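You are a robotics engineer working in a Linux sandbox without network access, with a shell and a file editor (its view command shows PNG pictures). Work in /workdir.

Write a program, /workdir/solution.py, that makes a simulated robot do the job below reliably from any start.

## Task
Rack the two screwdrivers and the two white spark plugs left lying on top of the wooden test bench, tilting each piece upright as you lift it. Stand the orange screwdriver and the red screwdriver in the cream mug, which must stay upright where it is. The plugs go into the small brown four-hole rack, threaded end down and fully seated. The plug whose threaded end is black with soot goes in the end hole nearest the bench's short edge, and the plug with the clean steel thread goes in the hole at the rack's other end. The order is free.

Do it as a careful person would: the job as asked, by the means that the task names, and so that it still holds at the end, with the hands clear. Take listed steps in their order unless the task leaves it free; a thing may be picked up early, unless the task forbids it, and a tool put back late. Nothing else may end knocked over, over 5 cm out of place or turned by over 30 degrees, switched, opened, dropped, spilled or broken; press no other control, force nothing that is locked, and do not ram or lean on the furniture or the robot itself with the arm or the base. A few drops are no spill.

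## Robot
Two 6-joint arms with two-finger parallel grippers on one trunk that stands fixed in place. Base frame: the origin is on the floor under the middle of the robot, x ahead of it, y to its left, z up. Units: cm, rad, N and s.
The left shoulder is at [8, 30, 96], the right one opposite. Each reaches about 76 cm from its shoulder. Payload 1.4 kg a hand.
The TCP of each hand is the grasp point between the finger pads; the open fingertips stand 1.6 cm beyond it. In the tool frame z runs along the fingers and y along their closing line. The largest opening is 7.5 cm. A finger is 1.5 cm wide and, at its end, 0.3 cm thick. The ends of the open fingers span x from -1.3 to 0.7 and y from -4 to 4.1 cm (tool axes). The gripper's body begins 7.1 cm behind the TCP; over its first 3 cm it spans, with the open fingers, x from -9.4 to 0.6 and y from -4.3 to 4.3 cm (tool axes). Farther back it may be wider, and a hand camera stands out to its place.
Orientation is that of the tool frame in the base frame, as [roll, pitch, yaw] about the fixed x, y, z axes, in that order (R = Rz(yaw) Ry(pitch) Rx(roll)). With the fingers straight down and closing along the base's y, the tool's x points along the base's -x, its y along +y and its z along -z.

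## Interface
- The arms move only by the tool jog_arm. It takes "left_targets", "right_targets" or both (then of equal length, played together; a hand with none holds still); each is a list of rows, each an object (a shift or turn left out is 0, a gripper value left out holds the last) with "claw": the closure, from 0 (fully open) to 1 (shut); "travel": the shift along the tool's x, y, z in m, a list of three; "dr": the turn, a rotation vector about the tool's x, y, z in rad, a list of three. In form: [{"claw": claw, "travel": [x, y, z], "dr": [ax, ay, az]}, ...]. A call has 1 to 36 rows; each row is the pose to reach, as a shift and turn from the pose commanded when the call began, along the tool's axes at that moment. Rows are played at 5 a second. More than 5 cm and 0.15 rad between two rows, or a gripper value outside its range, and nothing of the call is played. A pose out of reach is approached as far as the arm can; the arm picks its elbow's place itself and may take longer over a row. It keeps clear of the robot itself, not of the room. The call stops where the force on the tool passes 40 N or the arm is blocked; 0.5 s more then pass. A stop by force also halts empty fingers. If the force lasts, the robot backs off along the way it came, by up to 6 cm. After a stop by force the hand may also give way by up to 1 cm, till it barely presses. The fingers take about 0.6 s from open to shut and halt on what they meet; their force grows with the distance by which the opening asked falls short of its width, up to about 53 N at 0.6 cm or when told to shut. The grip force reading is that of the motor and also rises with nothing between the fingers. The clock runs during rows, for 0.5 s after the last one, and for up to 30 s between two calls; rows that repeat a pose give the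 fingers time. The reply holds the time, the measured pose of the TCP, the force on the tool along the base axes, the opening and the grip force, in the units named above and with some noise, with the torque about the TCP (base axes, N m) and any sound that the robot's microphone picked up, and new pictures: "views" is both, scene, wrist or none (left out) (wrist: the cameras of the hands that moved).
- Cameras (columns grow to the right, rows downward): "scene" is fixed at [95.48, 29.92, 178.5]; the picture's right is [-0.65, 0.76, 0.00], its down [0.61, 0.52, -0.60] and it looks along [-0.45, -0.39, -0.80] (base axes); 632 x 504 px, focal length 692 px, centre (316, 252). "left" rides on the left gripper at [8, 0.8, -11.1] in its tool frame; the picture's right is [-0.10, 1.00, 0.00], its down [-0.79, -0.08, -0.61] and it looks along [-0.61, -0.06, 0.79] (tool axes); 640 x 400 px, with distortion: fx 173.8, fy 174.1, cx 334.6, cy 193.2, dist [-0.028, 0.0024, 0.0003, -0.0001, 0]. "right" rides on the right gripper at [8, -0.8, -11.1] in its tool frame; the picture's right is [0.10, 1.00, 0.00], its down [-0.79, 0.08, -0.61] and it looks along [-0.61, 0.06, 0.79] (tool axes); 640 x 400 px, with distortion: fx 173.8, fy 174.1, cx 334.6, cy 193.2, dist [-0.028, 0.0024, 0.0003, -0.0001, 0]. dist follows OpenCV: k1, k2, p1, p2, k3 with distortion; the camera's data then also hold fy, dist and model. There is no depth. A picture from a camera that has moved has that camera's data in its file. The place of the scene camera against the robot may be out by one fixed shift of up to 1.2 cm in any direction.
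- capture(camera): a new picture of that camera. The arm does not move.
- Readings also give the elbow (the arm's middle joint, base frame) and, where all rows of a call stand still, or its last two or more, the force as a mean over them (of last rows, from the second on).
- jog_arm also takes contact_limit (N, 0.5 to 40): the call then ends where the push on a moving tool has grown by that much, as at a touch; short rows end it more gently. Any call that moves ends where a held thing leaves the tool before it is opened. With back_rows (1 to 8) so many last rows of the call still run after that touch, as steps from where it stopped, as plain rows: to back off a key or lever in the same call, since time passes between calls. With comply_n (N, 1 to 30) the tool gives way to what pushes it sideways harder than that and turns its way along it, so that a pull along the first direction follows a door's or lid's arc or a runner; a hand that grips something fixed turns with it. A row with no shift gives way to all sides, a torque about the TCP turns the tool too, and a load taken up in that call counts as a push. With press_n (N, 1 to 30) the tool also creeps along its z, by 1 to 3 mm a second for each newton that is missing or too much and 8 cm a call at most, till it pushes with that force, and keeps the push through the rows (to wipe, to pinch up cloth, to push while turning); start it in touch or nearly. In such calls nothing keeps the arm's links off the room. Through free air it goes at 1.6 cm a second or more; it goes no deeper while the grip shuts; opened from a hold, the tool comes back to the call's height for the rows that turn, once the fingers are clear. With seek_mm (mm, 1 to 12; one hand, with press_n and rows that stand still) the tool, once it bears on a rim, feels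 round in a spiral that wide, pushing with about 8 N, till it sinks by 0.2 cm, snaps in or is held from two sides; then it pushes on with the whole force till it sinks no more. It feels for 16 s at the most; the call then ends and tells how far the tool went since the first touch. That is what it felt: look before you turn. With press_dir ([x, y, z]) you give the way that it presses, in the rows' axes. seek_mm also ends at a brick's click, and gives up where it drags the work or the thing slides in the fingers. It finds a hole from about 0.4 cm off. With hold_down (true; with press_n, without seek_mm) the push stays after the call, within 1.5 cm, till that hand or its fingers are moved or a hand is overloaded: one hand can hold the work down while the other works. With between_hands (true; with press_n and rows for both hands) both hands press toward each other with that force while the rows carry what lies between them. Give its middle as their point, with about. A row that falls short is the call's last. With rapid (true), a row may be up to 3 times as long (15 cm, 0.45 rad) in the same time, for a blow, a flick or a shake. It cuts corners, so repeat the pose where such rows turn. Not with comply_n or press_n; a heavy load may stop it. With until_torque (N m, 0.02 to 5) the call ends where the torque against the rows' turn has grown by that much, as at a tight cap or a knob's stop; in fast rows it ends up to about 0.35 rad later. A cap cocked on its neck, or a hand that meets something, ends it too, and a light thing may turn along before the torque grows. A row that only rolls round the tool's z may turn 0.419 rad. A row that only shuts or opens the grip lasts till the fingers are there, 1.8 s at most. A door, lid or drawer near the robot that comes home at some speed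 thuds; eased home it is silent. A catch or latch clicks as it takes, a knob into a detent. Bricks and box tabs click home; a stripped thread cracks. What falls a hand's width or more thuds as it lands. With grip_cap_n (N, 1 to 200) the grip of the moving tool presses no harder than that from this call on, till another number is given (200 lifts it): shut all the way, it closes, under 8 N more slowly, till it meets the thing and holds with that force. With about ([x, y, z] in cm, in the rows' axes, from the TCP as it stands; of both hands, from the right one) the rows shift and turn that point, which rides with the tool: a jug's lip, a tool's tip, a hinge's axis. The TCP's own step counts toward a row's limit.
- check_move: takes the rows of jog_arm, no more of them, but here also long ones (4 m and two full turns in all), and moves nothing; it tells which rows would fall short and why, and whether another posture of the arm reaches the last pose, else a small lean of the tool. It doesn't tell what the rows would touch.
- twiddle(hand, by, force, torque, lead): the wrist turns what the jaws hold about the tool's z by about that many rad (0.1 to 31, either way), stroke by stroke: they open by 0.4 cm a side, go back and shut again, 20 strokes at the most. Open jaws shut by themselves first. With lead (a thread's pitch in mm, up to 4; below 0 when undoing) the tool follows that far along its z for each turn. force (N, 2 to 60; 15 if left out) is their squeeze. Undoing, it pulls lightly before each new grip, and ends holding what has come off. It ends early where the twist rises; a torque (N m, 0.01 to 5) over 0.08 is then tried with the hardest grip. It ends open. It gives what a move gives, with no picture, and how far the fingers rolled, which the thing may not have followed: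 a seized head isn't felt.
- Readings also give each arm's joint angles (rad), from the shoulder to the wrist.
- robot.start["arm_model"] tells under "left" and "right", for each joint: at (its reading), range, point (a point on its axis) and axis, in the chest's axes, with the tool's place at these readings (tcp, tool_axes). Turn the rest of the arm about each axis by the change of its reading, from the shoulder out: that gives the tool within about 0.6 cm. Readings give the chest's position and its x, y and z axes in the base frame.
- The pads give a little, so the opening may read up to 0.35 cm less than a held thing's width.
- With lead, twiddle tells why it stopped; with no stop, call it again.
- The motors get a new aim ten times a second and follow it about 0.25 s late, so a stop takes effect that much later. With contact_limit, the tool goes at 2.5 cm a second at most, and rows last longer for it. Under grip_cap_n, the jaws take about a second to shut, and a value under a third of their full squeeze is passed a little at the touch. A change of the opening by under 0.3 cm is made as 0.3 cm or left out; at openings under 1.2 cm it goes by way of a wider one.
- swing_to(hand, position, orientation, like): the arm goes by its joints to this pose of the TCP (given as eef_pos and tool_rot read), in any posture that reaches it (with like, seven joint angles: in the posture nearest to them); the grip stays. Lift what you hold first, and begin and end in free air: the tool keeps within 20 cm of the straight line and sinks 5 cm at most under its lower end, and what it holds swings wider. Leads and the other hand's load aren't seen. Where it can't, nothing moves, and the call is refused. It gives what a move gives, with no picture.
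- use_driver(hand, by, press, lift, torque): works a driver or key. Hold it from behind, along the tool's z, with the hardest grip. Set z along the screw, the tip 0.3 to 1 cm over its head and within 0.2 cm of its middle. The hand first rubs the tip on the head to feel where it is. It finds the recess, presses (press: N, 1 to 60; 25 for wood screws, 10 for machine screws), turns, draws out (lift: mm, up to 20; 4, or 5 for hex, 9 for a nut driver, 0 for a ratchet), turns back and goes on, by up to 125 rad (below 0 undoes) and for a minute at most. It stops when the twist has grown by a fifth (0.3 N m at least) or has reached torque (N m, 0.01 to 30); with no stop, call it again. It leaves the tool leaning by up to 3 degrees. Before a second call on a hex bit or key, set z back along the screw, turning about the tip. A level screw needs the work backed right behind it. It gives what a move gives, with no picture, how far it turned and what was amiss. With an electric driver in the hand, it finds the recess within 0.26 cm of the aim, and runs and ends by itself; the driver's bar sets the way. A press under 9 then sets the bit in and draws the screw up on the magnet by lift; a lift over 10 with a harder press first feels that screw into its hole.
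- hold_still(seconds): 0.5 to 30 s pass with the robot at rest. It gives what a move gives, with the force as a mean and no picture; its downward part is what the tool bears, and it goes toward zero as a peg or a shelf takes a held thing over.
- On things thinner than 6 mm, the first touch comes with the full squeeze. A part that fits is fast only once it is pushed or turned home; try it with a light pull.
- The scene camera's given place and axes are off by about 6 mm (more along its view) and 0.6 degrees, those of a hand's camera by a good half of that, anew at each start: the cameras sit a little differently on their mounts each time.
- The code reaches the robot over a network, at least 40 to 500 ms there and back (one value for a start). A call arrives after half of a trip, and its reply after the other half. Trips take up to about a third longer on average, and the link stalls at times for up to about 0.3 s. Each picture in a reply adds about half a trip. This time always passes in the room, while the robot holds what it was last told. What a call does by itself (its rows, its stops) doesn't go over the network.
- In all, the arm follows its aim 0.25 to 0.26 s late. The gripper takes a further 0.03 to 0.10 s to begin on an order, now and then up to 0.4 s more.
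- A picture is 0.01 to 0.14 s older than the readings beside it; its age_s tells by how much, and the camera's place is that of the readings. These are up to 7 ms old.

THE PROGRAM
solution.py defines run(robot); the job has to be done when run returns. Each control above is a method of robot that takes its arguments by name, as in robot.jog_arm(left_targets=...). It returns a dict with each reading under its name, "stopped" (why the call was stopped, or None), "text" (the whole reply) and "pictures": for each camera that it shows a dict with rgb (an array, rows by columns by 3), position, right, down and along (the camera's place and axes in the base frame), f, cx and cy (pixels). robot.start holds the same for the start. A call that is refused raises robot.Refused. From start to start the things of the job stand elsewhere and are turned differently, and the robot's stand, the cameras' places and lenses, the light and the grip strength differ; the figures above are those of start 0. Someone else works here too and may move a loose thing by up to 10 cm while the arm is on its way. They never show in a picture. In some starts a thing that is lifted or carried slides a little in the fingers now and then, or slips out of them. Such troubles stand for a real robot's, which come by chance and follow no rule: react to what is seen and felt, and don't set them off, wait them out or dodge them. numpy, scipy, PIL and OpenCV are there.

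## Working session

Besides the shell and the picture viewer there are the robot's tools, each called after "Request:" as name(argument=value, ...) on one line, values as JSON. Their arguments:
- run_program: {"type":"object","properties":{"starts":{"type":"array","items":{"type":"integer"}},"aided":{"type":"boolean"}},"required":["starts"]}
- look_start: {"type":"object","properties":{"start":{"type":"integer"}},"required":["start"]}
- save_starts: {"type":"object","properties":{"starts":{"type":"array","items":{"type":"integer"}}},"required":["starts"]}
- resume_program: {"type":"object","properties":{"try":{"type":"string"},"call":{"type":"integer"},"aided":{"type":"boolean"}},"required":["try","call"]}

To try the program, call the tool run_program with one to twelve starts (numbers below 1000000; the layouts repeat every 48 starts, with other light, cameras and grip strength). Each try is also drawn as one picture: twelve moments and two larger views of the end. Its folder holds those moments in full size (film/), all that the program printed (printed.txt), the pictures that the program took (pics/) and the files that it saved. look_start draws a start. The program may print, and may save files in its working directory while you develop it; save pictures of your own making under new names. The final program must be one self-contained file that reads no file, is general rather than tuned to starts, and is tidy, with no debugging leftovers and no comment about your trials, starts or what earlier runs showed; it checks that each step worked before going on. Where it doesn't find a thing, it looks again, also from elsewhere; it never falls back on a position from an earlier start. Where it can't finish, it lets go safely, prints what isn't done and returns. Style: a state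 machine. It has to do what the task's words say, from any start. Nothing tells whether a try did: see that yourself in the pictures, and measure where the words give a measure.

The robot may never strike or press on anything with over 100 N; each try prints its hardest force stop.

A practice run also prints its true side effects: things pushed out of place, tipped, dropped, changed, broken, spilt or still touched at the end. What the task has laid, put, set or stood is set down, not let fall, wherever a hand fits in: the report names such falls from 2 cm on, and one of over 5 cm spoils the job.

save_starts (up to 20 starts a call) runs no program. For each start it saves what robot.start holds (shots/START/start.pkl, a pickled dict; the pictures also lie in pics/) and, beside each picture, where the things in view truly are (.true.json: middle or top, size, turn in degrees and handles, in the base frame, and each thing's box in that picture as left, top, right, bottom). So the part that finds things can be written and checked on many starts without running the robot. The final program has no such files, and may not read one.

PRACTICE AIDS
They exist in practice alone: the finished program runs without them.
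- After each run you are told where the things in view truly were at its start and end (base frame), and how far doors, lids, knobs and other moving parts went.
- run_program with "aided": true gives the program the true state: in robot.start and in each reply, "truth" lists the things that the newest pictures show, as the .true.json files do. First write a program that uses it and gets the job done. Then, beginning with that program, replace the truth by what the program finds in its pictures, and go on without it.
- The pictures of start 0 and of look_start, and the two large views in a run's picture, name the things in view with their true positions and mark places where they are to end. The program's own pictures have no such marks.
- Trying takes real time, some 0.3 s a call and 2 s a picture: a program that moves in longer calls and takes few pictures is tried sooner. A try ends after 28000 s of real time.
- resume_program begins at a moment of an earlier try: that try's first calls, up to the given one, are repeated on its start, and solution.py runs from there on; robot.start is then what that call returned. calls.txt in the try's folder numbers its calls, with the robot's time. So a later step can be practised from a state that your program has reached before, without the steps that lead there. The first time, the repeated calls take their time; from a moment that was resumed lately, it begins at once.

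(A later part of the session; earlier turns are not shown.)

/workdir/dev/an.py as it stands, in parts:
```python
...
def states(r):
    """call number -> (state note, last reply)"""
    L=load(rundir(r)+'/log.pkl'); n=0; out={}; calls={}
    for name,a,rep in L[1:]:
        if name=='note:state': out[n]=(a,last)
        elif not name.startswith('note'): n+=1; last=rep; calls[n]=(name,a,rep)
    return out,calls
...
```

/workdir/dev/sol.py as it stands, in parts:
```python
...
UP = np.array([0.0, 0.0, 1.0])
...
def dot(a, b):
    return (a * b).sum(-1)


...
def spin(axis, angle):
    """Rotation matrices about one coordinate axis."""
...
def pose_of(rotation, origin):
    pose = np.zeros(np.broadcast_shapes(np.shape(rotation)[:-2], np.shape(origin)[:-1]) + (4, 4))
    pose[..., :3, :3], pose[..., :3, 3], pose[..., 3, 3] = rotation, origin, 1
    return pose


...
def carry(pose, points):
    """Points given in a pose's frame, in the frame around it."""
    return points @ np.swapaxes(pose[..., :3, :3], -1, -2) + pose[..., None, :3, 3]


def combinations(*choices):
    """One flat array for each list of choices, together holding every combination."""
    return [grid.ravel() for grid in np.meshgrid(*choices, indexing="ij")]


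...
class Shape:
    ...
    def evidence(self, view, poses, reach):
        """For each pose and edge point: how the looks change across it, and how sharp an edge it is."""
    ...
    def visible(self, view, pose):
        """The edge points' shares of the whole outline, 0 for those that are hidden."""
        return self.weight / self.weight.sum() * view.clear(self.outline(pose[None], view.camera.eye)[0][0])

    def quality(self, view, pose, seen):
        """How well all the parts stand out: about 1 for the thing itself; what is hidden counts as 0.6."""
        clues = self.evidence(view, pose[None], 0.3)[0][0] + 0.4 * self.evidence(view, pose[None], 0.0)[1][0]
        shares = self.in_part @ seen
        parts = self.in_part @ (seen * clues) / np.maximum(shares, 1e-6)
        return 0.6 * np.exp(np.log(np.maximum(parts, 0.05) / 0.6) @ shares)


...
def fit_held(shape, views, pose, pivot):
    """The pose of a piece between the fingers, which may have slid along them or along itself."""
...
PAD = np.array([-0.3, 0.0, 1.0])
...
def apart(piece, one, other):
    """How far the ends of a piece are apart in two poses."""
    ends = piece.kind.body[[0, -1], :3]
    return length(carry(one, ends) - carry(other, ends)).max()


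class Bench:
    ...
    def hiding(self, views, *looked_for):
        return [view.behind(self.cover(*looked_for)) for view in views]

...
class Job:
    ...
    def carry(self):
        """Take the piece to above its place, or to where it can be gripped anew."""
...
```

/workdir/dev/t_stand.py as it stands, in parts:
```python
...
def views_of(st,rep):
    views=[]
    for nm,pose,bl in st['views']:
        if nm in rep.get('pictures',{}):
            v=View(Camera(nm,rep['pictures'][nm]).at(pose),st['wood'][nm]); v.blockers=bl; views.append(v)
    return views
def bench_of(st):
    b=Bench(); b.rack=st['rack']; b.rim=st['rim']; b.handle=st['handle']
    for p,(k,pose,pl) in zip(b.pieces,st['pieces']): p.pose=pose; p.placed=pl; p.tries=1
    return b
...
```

View /workdir/dev/m1.png

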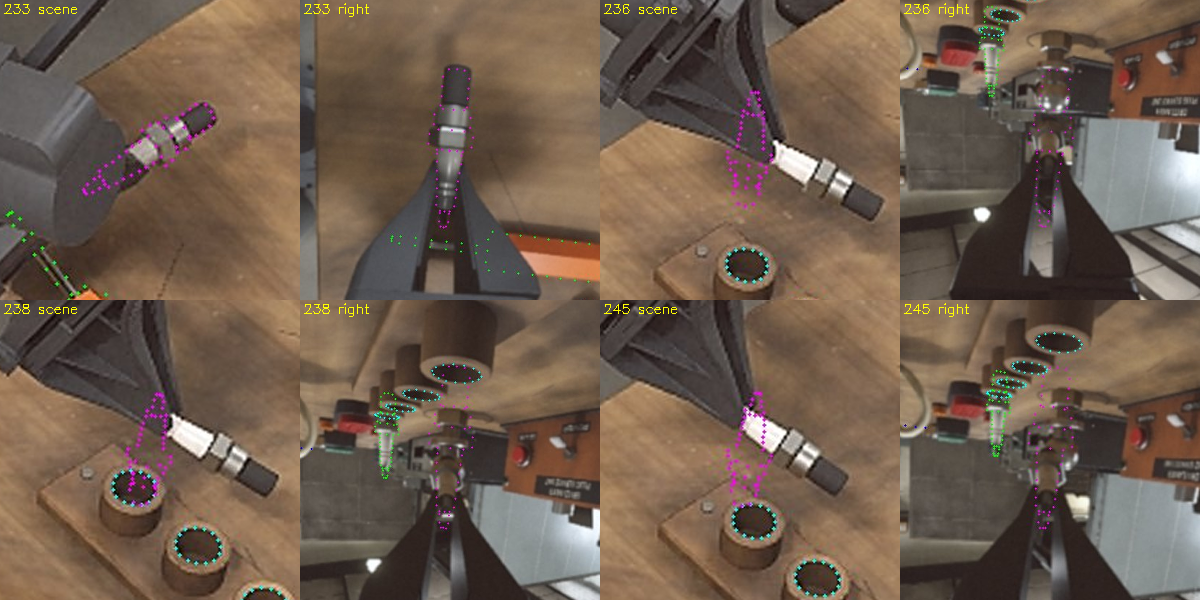

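```bash
cd /workdir/dev; cat > t_swing.py <<'E'
from t_stand import *
import time
def held_quality(shape,views,pose):
    out=[]
    for v in views:
        seen=shape.visible(v,pose); out.append((shape.quality(v,pose,seen),seen.sum()))
    return out
def wide(piece,views,tool):
    shape=piece.shape; top=shape.parts[-1][1]
    turn,spot,across=combinations(np.radians(np.arange(0,360,10)),np.linspace(0.35*top,top,12),[-0.8,0,0.8])
    R=spin(1,turn)
    poses=tool@pose_of(R,PAD+across[:,None]*R[...,0]-spot[:,None]*R[...,2])
    total=0
    heights,where=np.unique(shape.height,return_inverse=True)
    for v in views:
        # visibility on a grid in the hand's plane
        g=np.stack(combinations(np.arange(-18,18.1,0.5),[0],np.arange(-18,18.1,0.5)),-1)
        clear=v.clear(carry(tool,g)).reshape(73,73)
        loc=carry(np.linalg.inv(tool)@poses,np.outer(shape.height,UP))
        ij=np.clip(np.round((loc[...,[0,2]]+18)/0.5).astype(int),0,72)
        looks,edges=shape.evidence(v,poses,0.4)
        total=total+((looks+0.4*edges-0.4)*clear[ij[...,0],ij[...,1]])@shape.weight/shape.weight.sum()
    return poses,total,turn,spot
if __name__=='__main__':
  for r in sys.argv[1:]:
    S,C=states(r)
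    for n,(st,rep) in S.items():
        if not st['held'] or st['hold'] is None: continue
        b=bench_of(st); p=[p for p in b.pieces if p.name==st['held']][0]; b.held=p
        views=b.hiding(views_of(st,rep),p.name)
        tool=p.pose@np.linalg.inv(st['hold'])
        t0=time.time()
        poses,total,turn,spot=wide(p,views,tool)
        best=poses[total.argmax()]
        pivot=dot(carry(tool,PAD[None])[0]-best[:3,3],best[:3,2])
        best=fit_held(p.shape,views,best,pivot)
        def sc(pose): return sum((q-0.5)*s for q,s in held_quality(p.shape,views,pose))
        print(r,n,p.name[:3],'now',np.round(held_quality(p.shape,views,p.pose),2).tolist(),'%.2f'%sc(p.pose),'wide %.2f'%sc(best),'apart %.1f'%apart(p,best,p.pose),'%.1fs'%(time.time()-t0))
E
(python t_swing.py 012_start13 011_start13 011_start11 010_start8 > o1.txt 2>&1 &  python t_swing.py 011_start12 011_start14 011_start15 011_start16 011_start17 010_start19 > o2.txt 2>&1; wait); cat o1.txt o2.txt | awk '$(NF-1)>1.5' | cut -c1-130; cat o1.txt o2.txt | wc -l;  cat o1.txt o2.txt | awk '$(NF-1)<=1.5{print $(NF-5)}' | sort -n | head -20 | tr '\n' ' '
```

```text
012_start13 124 cle now [[0.51, 0.69], [0.49, 0.76]] -0.01 wide -0.10 apart 10.1 0.4s
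012_start13 210 cle now [[0.48, 0.69], [0.41, 0.76]] -0.08 wide -0.11 apart 9.1 0.4s
012_start13 233 soo now [[0.81, 0.59], [0.63, 0.78]] 0.29 wide 0.30 apart 2.0 0.4s
012_start13 236 soo now [[0.25, 0.55], [0.29, 0.71]] -0.28 wide 0.06 apart 7.0 0.4s
012_start13 238 soo now [[0.28, 0.67], [0.35, 0.81]] -0.27 wide 0.04 apart 10.6 0.4s
012_start13 240 soo now [[0.23, 0.93], [0.34, 0.81]] -0.38 wide 0.06 apart 8.2 0.4s
012_start13 242 soo now [[0.25, 1.0], [0.3, 0.87]] -0.43 wide 0.08 apart 8.7 0.4s
012_start13 245 soo now [[0.33, 0.95], [0.23, 0.84]] -0.39 wide 0.12 apart 8.3 0.4s
012_start13 249 soo now [[0.32, 0.9], [0.18, 0.81]] -0.42 wide 0.11 apart 8.0 0.3s
012_start13 272 soo now [[0.39, 0.95], [0.32, 0.85]] -0.26 wide -0.04 apart 6.1 0.4s
012_start13 293 soo now [[0.39, 1.0], [0.3, 0.86]] -0.29 wide 0.06 apart 9.3 0.5s
012_start13 315 soo now [[0.35, 0.98], [0.32, 0.81]] -0.30 wide 0.05 apart 9.1 0.3s
012_start13 338 soo now [[0.3, 1.0], [0.24, 0.88]] -0.43 wide 0.13 apart 4.8 0.4s
012_start13 354 soo now [[0.32, 0.95], [0.25, 0.85]] -0.39 wide 0.14 apart 5.6 0.4s
012_start13 357 soo now [[0.39, 0.95], [0.21, 0.85]] -0.35 wide 0.14 apart 5.5 0.4s
012_start13 379 soo now [[0.68, 0.82], [0.43, 0.48]] 0.11 wide -0.04 apart 3.1 0.4s
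012_start13 384 soo now [[0.52, 0.87], [0.4, 0.48]] -0.03 wide -0.14 apart 7.4 0.3s
011_start13 79 ora now [[0.45, 0.84], [0.38, 0.73]] -0.13 wide 0.27 apart 6.0 0.3s
011_start13 83 ora now [[0.53, 0.84], [0.46, 0.75]] -0.00 wide -0.31 apart 23.0 0.3s
011_start13 87 ora now [[0.4, 0.89], [0.46, 0.73]] -0.12 wide 0.16 apart 4.1 0.3s
011_start13 145 red now [[0.36, 0.95], [0.75, 0.7]] 0.05 wide 0.19 apart 2.3 0.3s
011_start13 165 cle now [[0.71, 0.38], [0.63, 0.9]] 0.20 wide 0.15 apart 4.5 0.4s
011_start13 187 cle now [[0.95, 0.72], [0.77, 0.76]] 0.52 wide 0.25 apart 7.1 0.5s
011_start13 195 cle now [[0.64, 0.82], [0.48, 0.76]] 0.10 wide 0.13 apart 9.9 0.4s
011_start13 200 cle now [[0.6, 0.82], [0.43, 0.76]] 0.03 wide 0.14 apart 10.2 0.5s
011_start13 238 cle now [[0.53, 0.68], [0.33, 0.77]] -0.11 wide 0.14 apart 2.2 0.5s
011_start13 257 cle now [[0.7, 0.3], [0.7, 0.96]] 0.25 wide 0.03 apart 2.2 0.4s
011_start13 278 cle now [[0.7, 0.76], [0.45, 0.81]] 0.11 wide 0.29 apart 9.2 0.4s
011_start13 283 cle now [[0.63, 0.78], [0.45, 0.81]] 0.06 wide 0.11 apart 2.0 0.5s
011_start13 303 soo now [[0.46, 0.15], [0.5, 0.82]] -0.01 wide 0.25 apart 1.9 0.4s
011_start13 353 cle now [[0.47, 0.67], [0.34, 0.8]] -0.15 wide -0.38 apart 6.8 0.4s
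011_start13 358 cle now [[0.51, 0.59], [0.36, 0.8]] -0.10 wide -0.12 apart 8.6 0.4s
011_start11 42 ora now [[0.68, 0.5], [0.54, 0.87]] 0.12 wide 0.26 apart 1.6 0.4s
011_start11 66 ora now [[0.67, 0.32], [0.88, 0.7]] 0.32 wide 0.33 apart 2.2 0.3s
011_start11 115 red now [[0.28, 0.87], [0.6, 0.73]] -0.12 wide 0.18 apart 1.6 0.3s
011_start11 117 red now [[0.47, 0.81], [0.61, 0.73]] 0.05 wide -0.05 apart 23.5 0.3s
011_start11 137 cle now [[0.57, 0.02], [1.02, 0.9]] 0.47 wide 0.27 apart 9.1 0.3s
011_start11 159 cle now [[0.63, 0.22], [0.92, 0.76]] 0.35 wide 0.38 apart 2.0 0.4s
011_start11 162 cle now [[0.77, 0.88], [0.41, 0.76]] 0.17 wide 0.14 apart 10.3 0.4s
011_start11 165 cle now [[0.64, 0.88], [0.45, 0.76]] 0.09 wide 0.17 apart 10.3 0.4s
011_start11 191 soo now [[0.69, 0.6], [0.73, 0.96]] 0.33 wide 0.02 apart 2.7 0.4s
011_start11 193 soo now [[0.67, 0.59], [0.72, 0.96]] 0.31 wide -0.17 apart 8.8 0.4s
010_start8 220 cle now [[0.72, 0.73], [0.64, 0.91]] 0.28 wide 0.29 apart 8.9 0.4s
010_start8 222 cle now [[0.74, 0.73], [0.62, 0.91]] 0.29 wide 0.25 apart 8.8 0.4s
010_start8 246 cle now [[0.44, 0.84], [0.42, 0.76]] -0.11 wide 0.15 apart 9.8 0.4s
010_start8 251 cle now [[0.38, 0.81], [0.42, 0.76]] -0.16 wide -0.19 apart 9.9 0.4s
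010_start8 273 soo now [[0.38, 0.39], [0.81, 0.78]] 0.20 wide 0.15 apart 2.7 0.5s
010_start8 313 ora now [[0.4, 0.8], [0.53, 0.6]] -0.07 wide 0.19 apart 2.9 0.4s
010_start8 338 ora now [[0.51, 0.82], [0.54, 0.6]] 0.03 wide 0.33 apart 24.6 0.4s
011_start12 137 cle now [[0.8, 0.76], [0.81, 0.76]] 0.46 wide 0.38 apart 6.5 0.4s
011_start12 140 cle now [[0.59, 0.81], [0.46, 0.76]] 0.05 wide -0.01 apart 4.3 0.4s
011_start12 167 soo now [[0.63, 0.83], [0.43, 0.78]] 0.05 wide 0.45 apart 3.1 0.4s
011_start14 64 red now [[0.75, 0.58], [0.61, 1.0]] 0.26 wide 0.17 apart 1.9 0.2s
011_start14 91 red now [[0.65, 0.89], [0.48, 0.78]] 0.12 wide 0.44 apart 1.8 0.3s
011_start14 135 cle now [[0.49, 0.77], [0.46, 0.81]] -0.04 wide -0.05 apart 9.4 0.5s
011_start14 137 cle now [[0.48, 0.8], [0.46, 0.81]] -0.04 wide -0.10 apart 9.5 0.4s
011_start15 40 ora now [[0.71, 0.35], [0.6, 0.97]] 0.17 wide 0.14 apart 2.0 0.3s
011_start15 61 ora now [[0.62, 0.11], [0.8, 0.73]] 0.23 wide 0.18 apart 2.9 0.3s
011_start15 63 ora now [[0.45, 0.77], [0.49, 0.73]] -0.05 wide 0.27 apart 1.9 0.3s
011_start15 65 ora now [[0.69, 0.67], [0.52, 0.73]] 0.15 wide -0.08 apart 2.7 0.3s
011_start15 132 cle now [[0.72, 0.32], [0.55, 0.92]] 0.12 wide -0.23 apart 2.2 0.5s
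011_start15 156 cle now [[0.56, 0.68], [0.43, 0.66]] -0.01 wide -0.14 apart 8.3 0.5s
011_start15 161 cle now [[0.49, 0.59], [0.44, 0.66]] -0.05 wide -0.22 apart 8.6 0.5s
011_start15 169 cle now [[0.47, 0.72], [0.42, 0.66]] -0.08 wide -0.15 apart 8.4 0.4s
011_start15 172 cle now [[0.32, 0.74], [0.45, 0.81]] -0.17 wide 0.05 apart 2.6 0.4s
011_start15 174 cle now [[0.54, 0.76], [0.34, 0.66]] -0.08 wide -0.11 apart 8.1 0.4s
011_start15 178 cle now [[0.5, 0.76], [0.34, 0.66]] -0.10 wide -0.16 apart 8.0 0.4s
011_start15 185 cle now [[0.5, 0.76], [0.36, 0.66]] -0.09 wide -0.09 apart 8.2 0.4s
011_start15 214 cle now [[0.75, 0.73], [0.35, 0.81]] 0.06 wide 0.04 apart 8.1 0.4s
011_start15 219 cle now [[0.6, 0.76], [0.35, 0.81]] -0.04 wide -0.03 apart 2.8 0.4s
011_start15 221 cle now [[0.64, 0.76], [0.38, 0.81]] 0.01 wide 0.10 apart 6.9 0.4s
011_start15 240 soo now [[0.82, 0.5], [0.83, 0.96]] 0.48 wide 0.47 apart 2.0 0.4s
011_start15 242 soo now [[0.68, 0.47], [0.37, 0.96]] -0.04 wide -0.14 apart 2.5 0.3s
011_start15 244 soo now [[0.62, 0.49], [0.48, 0.96]] 0.04 wide 0.10 apart 1.6 0.5s
011_start16 41 ora now [[0.5, 0.89], [0.6, 0.65]] 0.07 wide 0.05 apart 23.6 0.3s
011_start16 77 red now [[0.69, 0.89], [0.69, 0.6]] 0.28 wide 0.18 apart 3.1 0.3s
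011_start16 79 red now [[0.64, 0.87], [0.7, 0.6]] 0.24 wide 0.15 apart 3.2 0.3s
011_start16 100 cle now [[0.64, 0.62], [0.55, 0.92]] 0.13 wide 0.20 apart 9.0 0.3s
011_start16 102 cle now [[0.73, 0.61], [0.55, 0.92]] 0.19 wide 0.11 apart 8.9 0.4s
011_start16 123 cle now [[0.39, 0.66], [0.3, 0.83]] -0.24 wide -0.27 apart 8.9 0.4s
011_start16 145 soo now [[0.9, 0.45], [0.86, 0.96]] 0.52 wide 0.50 apart 2.0 0.4s
011_start16 147 soo now [[0.8, 0.45], [0.77, 0.96]] 0.40 wide 0.39 apart 1.9 0.4s
011_start16 149 soo now [[0.83, 0.45], [0.94, 0.96]] 0.57 wide 0.47 apart 2.6 0.5s
011_start17 103 ora now [[0.63, 0.87], [0.87, 0.75]] 0.40 wide 0.43 apart 1.9 0.4s
011_start17 107 ora now [[0.37, 0.79], [0.62, 0.75]] -0.01 wide 0.19 apart 1.7 0.4s
011_start17 128 cle now [[0.73, 0.6], [0.49, 0.96]] 0.13 wide -0.05 apart 2.6 0.4s
011_start17 147 cle now [[0.53, 0.22], [0.77, 0.83]] 0.23 wide 0.13 apart 5.8 0.4s
011_start17 150 cle now [[0.49, 0.5], [0.3, 0.83]] -0.17 wide -0.11 apart 10.1 0.4s
011_start17 154 cle now [[0.5, 0.5], [0.3, 0.83]] -0.16 wide -0.02 apart 10.8 0.4s
011_start17 178 soo now [[0.45, 0.43], [0.46, 0.76]] -0.05 wide -0.17 apart 3.9 0.4s
010_start19 67 red now [[0.37, 0.82], [0.42, 0.75]] -0.17 wide 0.04 apart 3.2 0.3s
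010_start19 117 ora now [[0.39, 0.92], [0.43, 0.78]] -0.15 wide -0.03 apart 1.6 0.4s
010_start19 139 cle now [[0.67, 0.48], [0.78, 0.92]] 0.34 wide 0.19 apart 7.6 0.4s
010_start19 210 soo now [[0.59, 0.81], [0.42, 0.42]] 0.04 wide -0.12 apart 7.6 0.3s
010_start19 213 soo now [[0.54, 0.78], [0.4, 0.42]] -0.01 wide -0.06 apart 8.2 0.2s
272
-0.19 -0.18 -0.18 -0.17 -0.15 -0.15 -0.14 -0.12 -0.12 -0.11 -0.11 -0.09 -0.09 -0.09 -0.09 -0.08 -0.07 -0.06 -0.04 -0.04 
```

```bash
cd /workdir/dev; ls; wc -l src/*; cat build.py; cat ed.py
```

```text
__pycache__
an.py
an1.py
an2.py
an3.py
build.py
cam.py
cams.pkl
col.py
disc.pkl
ds.py
ds2.py
e1.py
ed.py
fing.pkl
fing.py
fing2.py
fing3.py
fingm.pkl
geo.py
held.pkl
jerr.pkl
kin.py
log.py
lying.pkl
m1.png
m2.png
m3.png
meas.pkl
mont.py
o1.txt
o2.txt
o_0.txt
o_1.txt
o_2.txt
o_3.txt
reg.py
replay.py
shim_dev.py
shim_ins.py
sol.py
src
src_v1
src_v2
t1.py
t_bench.py
t_cal.py
t_cal2.py
t_col.py
t_disc.py
t_find.py
t_held.py
t_held2.py
t_held3.py
t_ins.py
t_ins2.py
t_lead.py
t_lead2.py
t_lying.py
t_match.py
t_plan.py
t_replay.py
t_stand.py
t_swing.py
track.py
  178 src/1_geometry.py
  352 src/2_calibration.py
  304 src/3_find.py
  368 src/4_plan.py
   96 src/5_arm.py
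  193 src/6_bench.py
  405 src/7_job.py
 1896 total
import glob,sys,re
def source(dev=True):
    t=''.join(open(f).read() for f in sorted(glob.glob('/workdir/dev/src/[0-9]_*.py')))
    if not dev: t=''.join(l for l in t.splitlines(True) if not l.rstrip().endswith('# dev'))
    return t.rstrip()+'\n'
open('/workdir/dev/sol.py','w').write(source())
if __name__=='__main__':
    mode=sys.argv[1] if len(sys.argv)>1 else 'none'
    if mode=='final': open('/workdir/solution.py','w').write(source(False))
    elif mode!='none': open('/workdir/solution.py','w').write(source()+'\n\n'+open(f'/workdir/dev/shim_{mode}.py').read())
def sub(p,a,b):
    import glob
    p=glob.glob('/workdir/dev/src/%s_*'%p)[0]; t=open(p).read(); assert t.count(a)==1,(p,a,t.count(a)); open(p,'w').write(t.replace(a,b))
```

```bash
cd /workdir/dev; cat src/1_* src/2_*
```

```text
"""Stand two screwdrivers in the mug and seat two spark plugs in their rack.

The joint readings are some degrees off, so the hand cameras first find their true pose against the
bench's wood grain, and a filter learns each arm's errors from that. Every piece is then looked at,
gripped, tilted upright and lowered into its place. A piece that no hand can both pick up and stand
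up with one grip is first laid down where one can. Lengths are in cm, angles in rad, and poses are
4 x 4 matrices in the base frame.
"""
import copy
import itertools
from dataclasses import dataclass
from enum import Enum

import cv2
import numpy as np
from scipy.spatial.transform import Rotation

UP = np.array([0.0, 0.0, 1.0])
BENCH = 86.0
SIDES = ("right", "left")
NOTHING = np.zeros((0, 4))  # Solid things are lists of spheres: x, y, z and radius.


# ----------------------------------------------------------------------------------------------
# Geometry
# ----------------------------------------------------------------------------------------------

def length(v):
    return np.linalg.norm(v, axis=-1)


def unit(v):
    return v / np.maximum(length(v), 1e-9)[..., None]


def dot(a, b):
    return (a * b).sum(-1)


def level(angle):
    """The horizontal unit vector with that heading."""
    return np.stack([np.cos(angle), np.sin(angle), np.zeros(np.shape(angle))], -1)


def heading(v):
    return np.arctan2(v[..., 1], v[..., 0])


def skew(v):
    return np.cross(np.eye(3), v)


def spin(axis, angle):
    """Rotation matrices about one coordinate axis."""
    i, j = (axis + 1) % 3, (axis + 2) % 3
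    matrix = np.zeros(np.shape(angle) + (3, 3))
    matrix[..., axis, axis] = 1
    matrix[..., i, i] = matrix[..., j, j] = np.cos(angle)
    matrix[..., j, i] = np.sin(angle)
    matrix[..., i, j] = -np.sin(angle)
    return matrix


def turn_of(rotvec):
    return Rotation.from_rotvec(rotvec).as_matrix()


def rotvec_of(matrix):
    return Rotation.from_matrix(matrix).as_rotvec()


def pose_of(rotation, origin):
    pose = np.zeros(np.broadcast_shapes(np.shape(rotation)[:-2], np.shape(origin)[:-1]) + (4, 4))
    pose[..., :3, :3], pose[..., :3, 3], pose[..., 3, 3] = rotation, origin, 1
    return pose


def frame(origin, z, x):
    """The pose with this z axis whose x axis is as near to x as can be."""
    z = unit(z)
    x = unit(x - z * dot(x, z)[..., None])
    return pose_of(np.stack(np.broadcast_arrays(x, np.cross(z, x), z), -1), origin)


def shifted(pose, shift):
    return pose_of(pose[..., :3, :3], pose[..., :3, 3] + shift)


def carry(pose, points):
    """Points given in a pose's frame, in the frame around it."""
    return points @ np.swapaxes(pose[..., :3, :3], -1, -2) + pose[..., None, :3, 3]


def combinations(*choices):
    """One flat array for each list of choices, together holding every combination."""
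    return [grid.ravel() for grid in np.meshgrid(*choices, indexing="ij")]


def climb(score, start, spread, rounds=10, count=120):
    """Maximise a batched score by drawing ever closer around the best draws."""
    rng = np.random.default_rng(0)
    best, root = np.array(start, float), np.diag(np.array(spread, float))
    for _ in range(rounds):
        draws = best + rng.normal(size=(count, len(best))) @ root.T
        draws[0] = best
        elite = draws[np.argsort(-score(draws))[:count // 8]]
        scatter = (elite - best).T @ (elite - best) / len(elite)
        root = np.linalg.cholesky(0.8 * scatter + 0.15 * root @ root.T)
        best = elite.mean(0)
    return best, float(score(best[None])[0])


# ----------------------------------------------------------------------------------------------
# Arm kinematics
# ----------------------------------------------------------------------------------------------

MIRROR = {"right": 1, "left": -1}
ARM_BASE = {"right": np.array([6.0, -30.0, 96.0]), "left": np.array([6.0, 30.0, 96.0])}
SHOULDER, UPPER_ARM, FOREARM, ELBOW_BEND, WRIST_LINK = 2.0, 26.4, 25.224, 0.2402, 7.4
WRIST_TO_TCP = np.array([4.4, 0.0, 16.64])
JOINT_LOW = np.array([-2.583, -1.536, 0.035, -1.536, 0.035, -2.059])
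JOINT_HIGH = np.array([3.019, 2.059, 3.054, 1.536, 3.107, 2.059])
FULL_OPENING, REACH = 7.5, 78.5


def chain(side, q):
    """The tool pose for joint angles, with a point on each joint's axis and its direction."""
    m = MIRROR[side]
    q = np.moveaxis(np.asarray(q, float), -1, 0)
    swivel = spin(2, m * q[0])
    shoulder = ARM_BASE[side] + SHOULDER * swivel[..., 0]
    elbow = shoulder + UPPER_ARM * (swivel @ spin(1, q[1]))[..., 2]
    knuckle = elbow + FOREARM * (swivel @ spin(1, q[1] + q[2] - ELBOW_BEND))[..., 2]
    link = swivel @ spin(1, q[1] + q[2] + q[3])
    wrist = knuckle + WRIST_LINK * link[..., 2]
    tool = link @ spin(0, m * (q[4] - np.pi / 2)) @ spin(2, m * q[5])
    base = np.broadcast_to(ARM_BASE[side], wrist.shape)
    pitch = swivel[..., 1]
    points = np.stack([base, shoulder, elbow, knuckle, wrist, wrist], -2)
    axes = np.stack([m * swivel[..., 2], pitch, pitch, pitch, m * link[..., 0], m * tool[..., 2]], -2)
    return pose_of(tool, wrist + tool @ WRIST_TO_TCP), points, axes


def solve(side, pose):
    """Elbow-up joint angles for tool poses; out of reach, the elbow comes out straight."""
    m = MIRROR[side]
    wrist = pose[..., :3, 3] - pose[..., :3, :3] @ WRIST_TO_TCP - ARM_BASE[side]
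    swivel = heading(wrist)
    tool = spin(2, -swivel) @ pose[..., :3, :3]
    pitch = (np.arctan2(tool[..., 0, 2], tool[..., 2, 2]) + np.pi / 4) % (2 * np.pi) - np.pi / 4
    hand = spin(1, -pitch) @ tool
    out = length(wrist[..., :2]) - SHOULDER - WRIST_LINK * np.sin(pitch)
    rise = wrist[..., 2] - WRIST_LINK * np.cos(pitch)
    span = (out ** 2 + rise ** 2 - UPPER_ARM ** 2 - FOREARM ** 2) / (2 * UPPER_ARM * FOREARM)
    fold = np.arccos(np.clip(span, -1, 1))
    shoulder = np.arctan2(out, rise) - np.arctan2(FOREARM * np.sin(fold), UPPER_ARM + FOREARM * np.cos(fold))
    elbow = fold + ELBOW_BEND
    swing = np.pi / 2 - m * np.arcsin(np.clip(tool[..., 1, 2], -1, 1))
    roll = m * np.arctan2(-hand[..., 0, 1], hand[..., 0, 0])
    return np.stack([m * swivel, shoulder, elbow, pitch - shoulder - elbow, swing, roll], -1)


def joint_margin(q):
    """How far the joints are from their stops and the elbow from being straight."""
    stops = np.minimum(q - JOINT_LOW, JOINT_HIGH - q).min(-1)
    return np.minimum(stops, 0.5 * (q[..., 2] - ELBOW_BEND - 0.16))


def joint_load(side, q):
    """The weight's torque on each joint, as a share of the most that joint bears."""
    tool, points, axes = chain(side, q)
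    hand = carry(tool, np.array([[-4.2, 0.0, -9.0]]))
    masses = np.concatenate([points[..., 2:5, :], hand], -2)
    weights = np.array([1.05, 0.85, 0.4, 0.7]) * (np.arange(4) >= np.arange(6)[:, None] - 2)
    moment = weights @ masses - weights.sum(1)[:, None] * points
    return dot(axes, np.cross(moment, -UP)) / np.array([1.0, 100.0, 60.0, 15.0, 10.0, 10.0])


# ----------------------------------------------------------------------------------------------
# Cameras and their calibration
# ----------------------------------------------------------------------------------------------

class Camera:
    """A picture with the lens and the pose it was taken from."""

    def __init__(self, name, picture):
        self.name, self.rgb = name, np.asarray(picture["rgb"])[..., :3].astype(np.float32)
        self.pose = frame(np.array(picture["position"], float), np.array(picture["along"], float),
                          np.array(picture["right"], float))
        self.focal = np.array([picture["f"], picture.get("fy", picture["f"])], float)
        self.centre = np.array([picture["cx"], picture["cy"]], float)
        self.distortion = np.array(picture.get("dist", np.zeros(5)), float)

    @property
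    def eye(self):
        return self.pose[:3, 3]

    def at(self, pose):
        moved = copy.copy(self)
        moved.pose = pose
        return moved

    def distort(self, flat):
        k1, k2, p1, p2, k3 = self.distortion
        r2 = dot(flat, flat)[..., None]
        tangential = np.array([p2, p1])
        return flat * (1 + r2 * (k1 + r2 * (k2 + r2 * k3)) + 2 * dot(flat, tangential)[..., None]) + r2 * tangential

    def project(self, points):
        local = (points - self.eye) @ self.pose[:3, :3]
        flat = np.clip(local[..., :2] / np.maximum(local[..., 2:], 1e-3), -3, 3)
        return self.distort(flat) * self.focal + self.centre

    def rays(self, pixels):
        seen = (np.asarray(pixels, float) - self.centre) / self.focal
        flat = seen
        for _ in range(8):
            flat = flat + seen - self.distort(flat)
        return np.concatenate([flat, np.ones_like(flat[..., :1])], -1) @ self.pose[:3, :3].T

    def on_plane(self, pixels, height):
        rays = self.rays(pixels)
        return self.eye + rays * (height - self.eye[2]) / np.minimum(rays[..., 2:], -1e-3)

    def frames(self, points):
        """Which points fall within the picture."""
        pixels = self.project(points)
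        inside = ((pixels > 1) & (pixels < np.array(self.rgb.shape[1::-1]) - 2)).all(-1)
        return inside & (unit(points - self.eye) @ self.pose[:3, 2] > 0.4)

    def shows(self, points):
        """Which points fall within the picture and well clear of the camera's own hand."""
        across, down = np.moveaxis((self.project(points) - self.centre) / self.focal, -1, 0)
        hand = (down > -0.2) & (np.abs(across) < np.minimum(0.55 + 0.9 * down, 0.85))
        return self.frames(points) & ~(hand & (self.name != "scene"))


def unblocked(eye, points, spheres):
    """Which points have none of these spheres between them and the eye."""
    centres = spheres[:, :3] - eye
    nearest = unit(points - eye) @ centres.T
    along = np.clip(nearest, 0, length(points - eye)[..., None])
    return (dot(centres, centres) - 2 * along * nearest + along ** 2 > spheres[:, 3] ** 2).all(-1)


def blur(image, sigma):
    return cv2.GaussianBlur(image, (0, 0), sigma)


def sample(image, pixels):
    """Image values at (column, row) positions of any array shape."""
    flat = np.asarray(pixels, np.float32).reshape(-1, 2)
    padded = np.resize(flat, (-(-len(flat) // 1024), 1024, 2))
    values = cv2.remap(image, padded, None, cv2.INTER_LINEAR)
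    return values.reshape((-1,) + image.shape[2:])[:len(flat)].reshape(np.shape(pixels)[:-1] + image.shape[2:])


CELL = 0.2
GRID = np.stack(combinations(np.arange(30, 100, CELL), np.arange(-55, 40, CELL), [BENCH]), -1)
GRID = GRID.reshape(round(70 / CELL), -1, 3)
GRAIN_BANDS = ((0.8, 3.0), (0.4, 1.5), (0.17, 0.8))
GRAIN_WEIGHTS = np.array([(0.6, 1.0), (1.0, 0.8), (1.0, 0.3)])


def cell_of(points):
    """The (column, row) of places in images laid over GRID."""
    return (points[..., 1::-1] - GRID[0, 0, 1::-1]) / CELL


def grain(camera, blockers=NOTHING):
    """The wood's pattern in brightness and hue, and its weight, over GRID; from coarse to fine."""
    pixels = camera.project(GRID)
    distance = length(GRID - camera.eye)
    depth = (GRID - camera.eye) @ camera.pose[:3, 2]
    footprint = distance * np.abs(depth) / (camera.eye[2] - BENCH) / camera.focal[0] + 1e-6
    soften = np.clip(CELL / footprint / 3 - 0.3, 0, 1)[..., None].astype(np.float32)
    top = sample(camera.rgb, pixels) * (1 - soften) + sample(blur(camera.rgb, 1.3), pixels) * soften
    logs = np.log(top + 4)
    light, smooth = logs.mean(2), blur(logs, 1.0)
    warm, yellow = smooth[..., 0] - smooth[..., 1], smooth[..., 1] - smooth[..., 2]
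    wood = camera.shows(GRID) & (top.max(2) < 250) & (smooth.mean(2) > 3.6)
    wood &= (warm > 0.08) & (warm < 0.5) & (yellow > 0.08) & (yellow < 0.65)
    wood[wood] = unblocked(camera.eye, GRID[wood], blockers)
    edges = np.hypot(*np.gradient(blur(light, 0.8))) > 0.075
    wood &= cv2.dilate(edges.astype(np.uint8), np.ones((5, 5))) == 0
    wood = cv2.morphologyEx(wood.astype(np.uint8), cv2.MORPH_OPEN, np.ones((7, 7)))
    wood = cv2.erode(wood, np.ones((3, 3))).astype(np.float32)
    channels = np.dstack([light, logs[..., 0] - logs[..., 2]])

    def mean(values, width):
        return blur(values * wood[..., None], width / CELL) / (blur(wood, width / CELL)[..., None] + 1e-4)

    layers = []
    for fine, coarse in GRAIN_BANDS:
        band = (mean(channels, fine) - mean(channels, coarse)) * wood[..., None]
        band = np.clip(band / np.sqrt(mean(band * band, 2.5 * coarse) + 0.004 ** 2), -2.5, 2.5)
        weight = wood * np.clip(1.5 - footprint / (3.5 * fine), 0, 1)
        layers.append(np.dstack([band, weight]).astype(np.float32))
    return layers


def nudged(pose, step):
    """Camera poses after a small turn about the eye and a shift, both along the base axes."""
    return pose_of(turn_of(step[..., :3]) @ pose[..., :3, :3], pose[..., :3, 3] + step[..., 3:])


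def nudge_between(start, end):
    return np.concatenate([rotvec_of(end[..., :3, :3] @ start[:3, :3].T), end[..., :3, 3] - start[:3, 3]], -1)


class BenchMap:
    """The wood grain as the scene camera shows it; hand cameras find their pose against it."""

    def __init__(self, camera):
        self.camera = camera
        self.layers = []
        for layer in grain(camera):
            inner = cv2.erode((layer[..., 2] > 0).astype(np.uint8), np.ones((3, 3)))[..., None]
            slopes = np.dstack(np.gradient(layer[..., :2], CELL, axis=(0, 1))) * inner
            self.layers.append((layer, slopes.astype(np.float32)))
        self.place(camera.pose)

    def place(self, scene_pose):
        """Take a better pose of the scene camera into account."""
        corners = GRID[[0, 0, -1, -1], [0, -1, 0, -1]]
        cells = cell_of(self.camera.on_plane(self.camera.at(scene_pose).project(corners), BENCH))
        self.warp = cv2.getPerspectiveTransform(corners[:, :2].astype(np.float32), cells.astype(np.float32))
        self.eye = scene_pose[:3, 3]

    def compare(self, band, patch, poses, with_scene=False):
        """For each pose: the correlation, its significance and the normal equations for a nudge."""
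        rays, seen, weight, share = patch
        rays = rays @ np.swapaxes(poses[:, :3, :3], 1, 2)
        rays *= (BENCH - poses[:, None, 2:3, 3]) / np.minimum(rays[..., 2:], -0.3)
        points = poses[:, None, :3, 3] + rays
        cells = cv2.perspectiveTransform(np.ascontiguousarray(points[..., :2]), self.warp)
        known, slopes = (sample(image, cells) for image in self.layers[band])
        weight = (weight * known[..., 2] * share)[..., None] * GRAIN_WEIGHTS[band]
        known = known[..., :2]
        match = (weight * seen * known).sum((1, 2)) / np.sqrt(
            (weight * seen ** 2).sum((1, 2)) * (weight * known ** 2).sum((1, 2)) + 1e-9)

        def sensitivity(ray):
            gx, gy = slopes[..., :2], slopes[..., 2:]
            gz = -(gx * ray[..., 0:1] + gy * ray[..., 1:2]) / np.minimum(ray[..., 2:], -1e-3)
            slope = np.stack([gx, gy, gz], -1)
            return np.concatenate([np.cross(ray[:, :, None], slope), slope], -1).reshape(len(poses), -1, 6)

        jacobian = sensitivity(rays)
        if with_scene:
            jacobian = np.concatenate([jacobian, -sensitivity(points - self.eye)], -1)
        gain = np.clip(match, 0.3, 1)[:, None, None]
        error = (seen - gain * known).reshape(len(poses), -1, 1)
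        weighted = jacobian * (weight.reshape(error.shape) / (1 + error ** 2 / 4))
        information = 0.8 * gain * np.swapaxes(weighted, 1, 2) @ jacobian
        return match, match * np.sqrt(weight.sum((1, 2))), information, (weighted * error).sum(1)

    @staticmethod
    def patch(camera, layers, band, count):
        """Some of the wood that a camera sees: its rays, pattern, weights and independent share."""
        values = layers[band].reshape(-1, 3)
        usable = np.flatnonzero(values[:, 2] > 0.2)
        if len(usable) < 400:
            return None
        chosen = np.random.default_rng(0).choice(usable, min(count, len(usable)), replace=False)
        rays = (GRID.reshape(-1, 3)[chosen] - camera.eye) @ camera.pose[:3, :3]
        share = len(usable) * (CELL / (5 * GRAIN_BANDS[band][0])) ** 2 / len(chosen)
        return rays, values[chosen, :2], values[chosen, 2], share

    def locate(self, camera, covariance, blockers):
        """The pose that fits a picture and what it tells of both cameras' nudges; None if none fits."""
        prior = np.linalg.inv(covariance)
        lost = np.trace(covariance[:3, :3]) > 0.03 ** 2
        steps = np.random.default_rng(1).multivariate_normal(np.zeros(6), covariance, 60 if lost else 8)
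        steps[0] = 0
        poses = nudged(camera.pose, steps)
        layers, laid_from = grain(camera, blockers), camera
        for band, count, keep in ((0, 500, 14), (1, 1500, 4), (2, 4000, 1), (2, 8000, 1))[0 if lost else 1:]:
            if lost and len(poses) == 1:
                laid_from = camera.at(poses[0])
                layers = grain(laid_from, blockers)
            patch = self.patch(laid_from, layers, band, count)
            if patch is None:
                return None
            for _ in range(8):
                _, significance, information, pull = self.compare(band, patch, poses)
                off = nudge_between(camera.pose, poses)
                poses = nudged(poses, np.linalg.solve(information + prior, (pull - off @ prior)[..., None])[..., 0])
            poses = poses[np.argsort(dot(off @ prior, off) - significance * np.abs(significance))[:keep]]
        match, significance, information, pull = self.compare(2, patch, poses, with_scene=True)
        self.last = (match[0], significance[0])  # dev
        if match[0] < 0.42 or significance[0] < 6:
            return None
        return poses[0], information[0], pull[0]


FINGER_BACK = np.array([(0.56, 4.06, 1.48), (0.55, 4.13, 1.17), (0.54, 4.33, 0.15), (0.53, 4.50, -0.88),
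                        (0.51, 4.89, -1.91), (0.50, 5.35, -2.94), (0.49, 5.80, -3.97), (0.47, 6.24, -4.99)])
FINGER_BELLY = np.array([(-0.86, 3.86, 1.48), (-1.19, 3.86, 1.07), (-2.00, 3.86, 0.25), (-2.67, 3.86, -0.78),
                         (-3.36, 3.86, -1.81), (-3.99, 3.86, -2.83)])


def finger_shift(camera, light):
    """How far a hand camera sits from its stated place, told by the outline of the open fingers.

    The camera's pose is in the tool frame, and light is the log brightness with the bench behind.
    """
    def contrast(shifts):
        total = 0
        for mirror, (edge, outward) in itertools.product((1, -1), ((FINGER_BACK, 1), (FINGER_BELLY, -1))):
            corners = camera.project(edge * [1, mirror, 1] - shifts[:, None])
            steps = np.diff(corners, axis=1)
            normals = unit(steps)[..., ::-1] * [1, -1] * mirror * outward
            for part in (0.17, 0.5, 0.83):
                pixels = corners[:, :-1] + part * steps
                total = total + (sample(image, pixels + normals) - sample(image, pixels - normals)).sum(1)
        return total

    shift = np.zeros(3)
    for sigma, spread in ((2.0, 0.4), (0.7, 0.1)):
        image = blur(light, sigma)
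        shift, _ = climb(contrast, shift, [spread] * 3, count=240)
    return shift


class Calibration:
    """A Kalman filter for the scene camera's pose and for what the arms' readings leave out."""

    PARTS = {"offset": [0.03] * 6, "sag": [0.012] * 6, "play": [0.003] * 6,
             "camera turn": [0.006] * 3, "camera shift": [0.35] * 3, "base shift": [0.15] * 3}
    SCENE_SPREAD = [0.008] * 3 + [1.0] * 3
    PICTURE_NOISE = np.diag([0.001] * 3 + [0.04] * 3 + [0.0] * 6) ** 2

    def __init__(self, scene, mounts):
        self.map, self.mounts = BenchMap(scene), mounts
        spread, self.index = list(self.SCENE_SPREAD), {}
        for side, (part, sigmas) in itertools.product(SIDES, self.PARTS.items()):
            self.index[side, part] = np.arange(len(sigmas)) + len(spread)
            spread += sigmas
        self.state, self.covariance = np.zeros(len(spread)), np.diag(spread) ** 2
        self.seen_at = {side: np.zeros(6) for side in SIDES}

    def part(self, side, name):
        return self.state[self.index[side, name]]

    def scene_pose(self):
        return nudged(self.map.camera.pose, self.state[:6])

    def freeze_scene(self):
        """Keep the scene camera's pose from now on, so that places once measured stay valid."""
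        self.absorb(np.eye(6, len(self.state)), np.diag(1e4 / np.diag(self.covariance)[:6]), np.zeros(6))

    def play_left(self, side, q):
        """The share of the joints' play that still holds this far from the last picture."""
        return np.exp(-length(q - self.seen_at[side]) / 0.8)

    def joint_error(self, side, q):
        return (self.part(side, "offset") + self.part(side, "sag") * joint_load(side, q)
                + self.part(side, "play") * self.play_left(side, q)[..., None])

    def chain(self, side, q):
        """The true chain of an arm whose joints read q."""
        tool, points, axes = chain(side, q + self.joint_error(side, q))
        shift = self.part(side, "base shift")
        return shifted(tool, shift), points + shift, axes

    def joints(self, side, pose):
        """What the joints read when the tool truly has this pose."""
        true = solve(side, shifted(pose, -self.part(side, "base shift")))
        q = true - self.joint_error(side, true - self.part(side, "offset"))
        return np.where(true[..., 2:3] > ELBOW_BEND + 0.1, q, true)

    def camera_pose(self, side, q):
        """A hand camera's true pose, and how a change of the state would nudge it."""
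        tool, points, axes = self.chain(side, q)
        mount = np.concatenate([self.part(side, "camera turn"), self.part(side, "camera shift")])
        pose = tool @ nudged(self.mounts[side], mount)
        joints = np.hstack([axes, np.cross(axes, pose[:3, 3] - points)]).T
        turned, nothing = tool[:3, :3], np.zeros((3, 3))
        effects = {"offset": joints, "sag": joints * joint_load(side, q), "play": joints,
                   "camera turn": np.vstack([turned, nothing]), "camera shift": np.vstack([nothing, turned]),
                   "base shift": np.vstack([nothing, np.eye(3)])}
        jacobian = np.zeros((6, len(self.state)))
        for part, effect in effects.items():
            jacobian[:, self.index[side, part]] = effect
        return pose, jacobian

    def absorb(self, jacobian, information, pull):
        spread = self.covariance @ jacobian.T
        gain = spread @ np.linalg.inv(np.eye(len(pull)) + information @ jacobian @ spread)
        self.state = self.state + gain @ pull
        self.covariance = self.covariance - gain @ information @ spread.T
        self.covariance = (self.covariance + self.covariance.T) / 2

    def see_fingers(self, cameras):
        side = cameras[0].name
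        light = np.mean([np.log(camera.rgb[..., 0] + 20) for camera in cameras], 0)
        shift = finger_shift(cameras[0].at(self.mounts[side]), light)
        jacobian = np.zeros((3, len(self.state)))
        jacobian[:, self.index[side, "camera shift"]] = np.eye(3)
        jacobian[:, self.index[side, "camera turn"]] = skew(self.mounts[side][:3, 3] + UP)
        information = np.eye(3) / 0.05 ** 2
        self.absorb(jacobian, information, information @ (shift - jacobian @ self.state))

    def see_bench(self, camera, q, blockers=NOTHING):
        """Learn from a hand camera's picture taken at readings q; tells whether the grain matched."""
        side = camera.name
        play, kept = self.index[side, "play"], self.play_left(side, q)
        self.state[play] *= kept
        self.covariance[play] *= kept
        self.covariance[:, play] *= kept
        self.covariance[play, play] += (1 - kept ** 2) * np.square(self.PARTS["play"])
        self.seen_at[side] = q
        expected, jacobian = self.camera_pose(side, q)
        doubt = jacobian @ self.covariance @ jacobian.T + self.PICTURE_NOISE[:6, :6] + self.covariance[:6, :6]
        found = self.map.locate(camera.at(expected), 2 * doubt, blockers)
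        if found is None:
            return False
        pose, information, pull = found
        off = nudge_between(expected, pose)
        self.innovation = off  # dev
        if off @ np.linalg.solve(doubt, off) > 30:
            self.covariance[play, play] += 0.012 ** 2
        pull = pull + information[:, :6] @ off
        soften = np.linalg.inv(np.eye(12) + information @ self.PICTURE_NOISE)
        self.absorb(np.vstack([jacobian, np.eye(6, len(self.state))]), soften @ information, soften @ pull)
        self.map.place(self.scene_pose())
        return True
```

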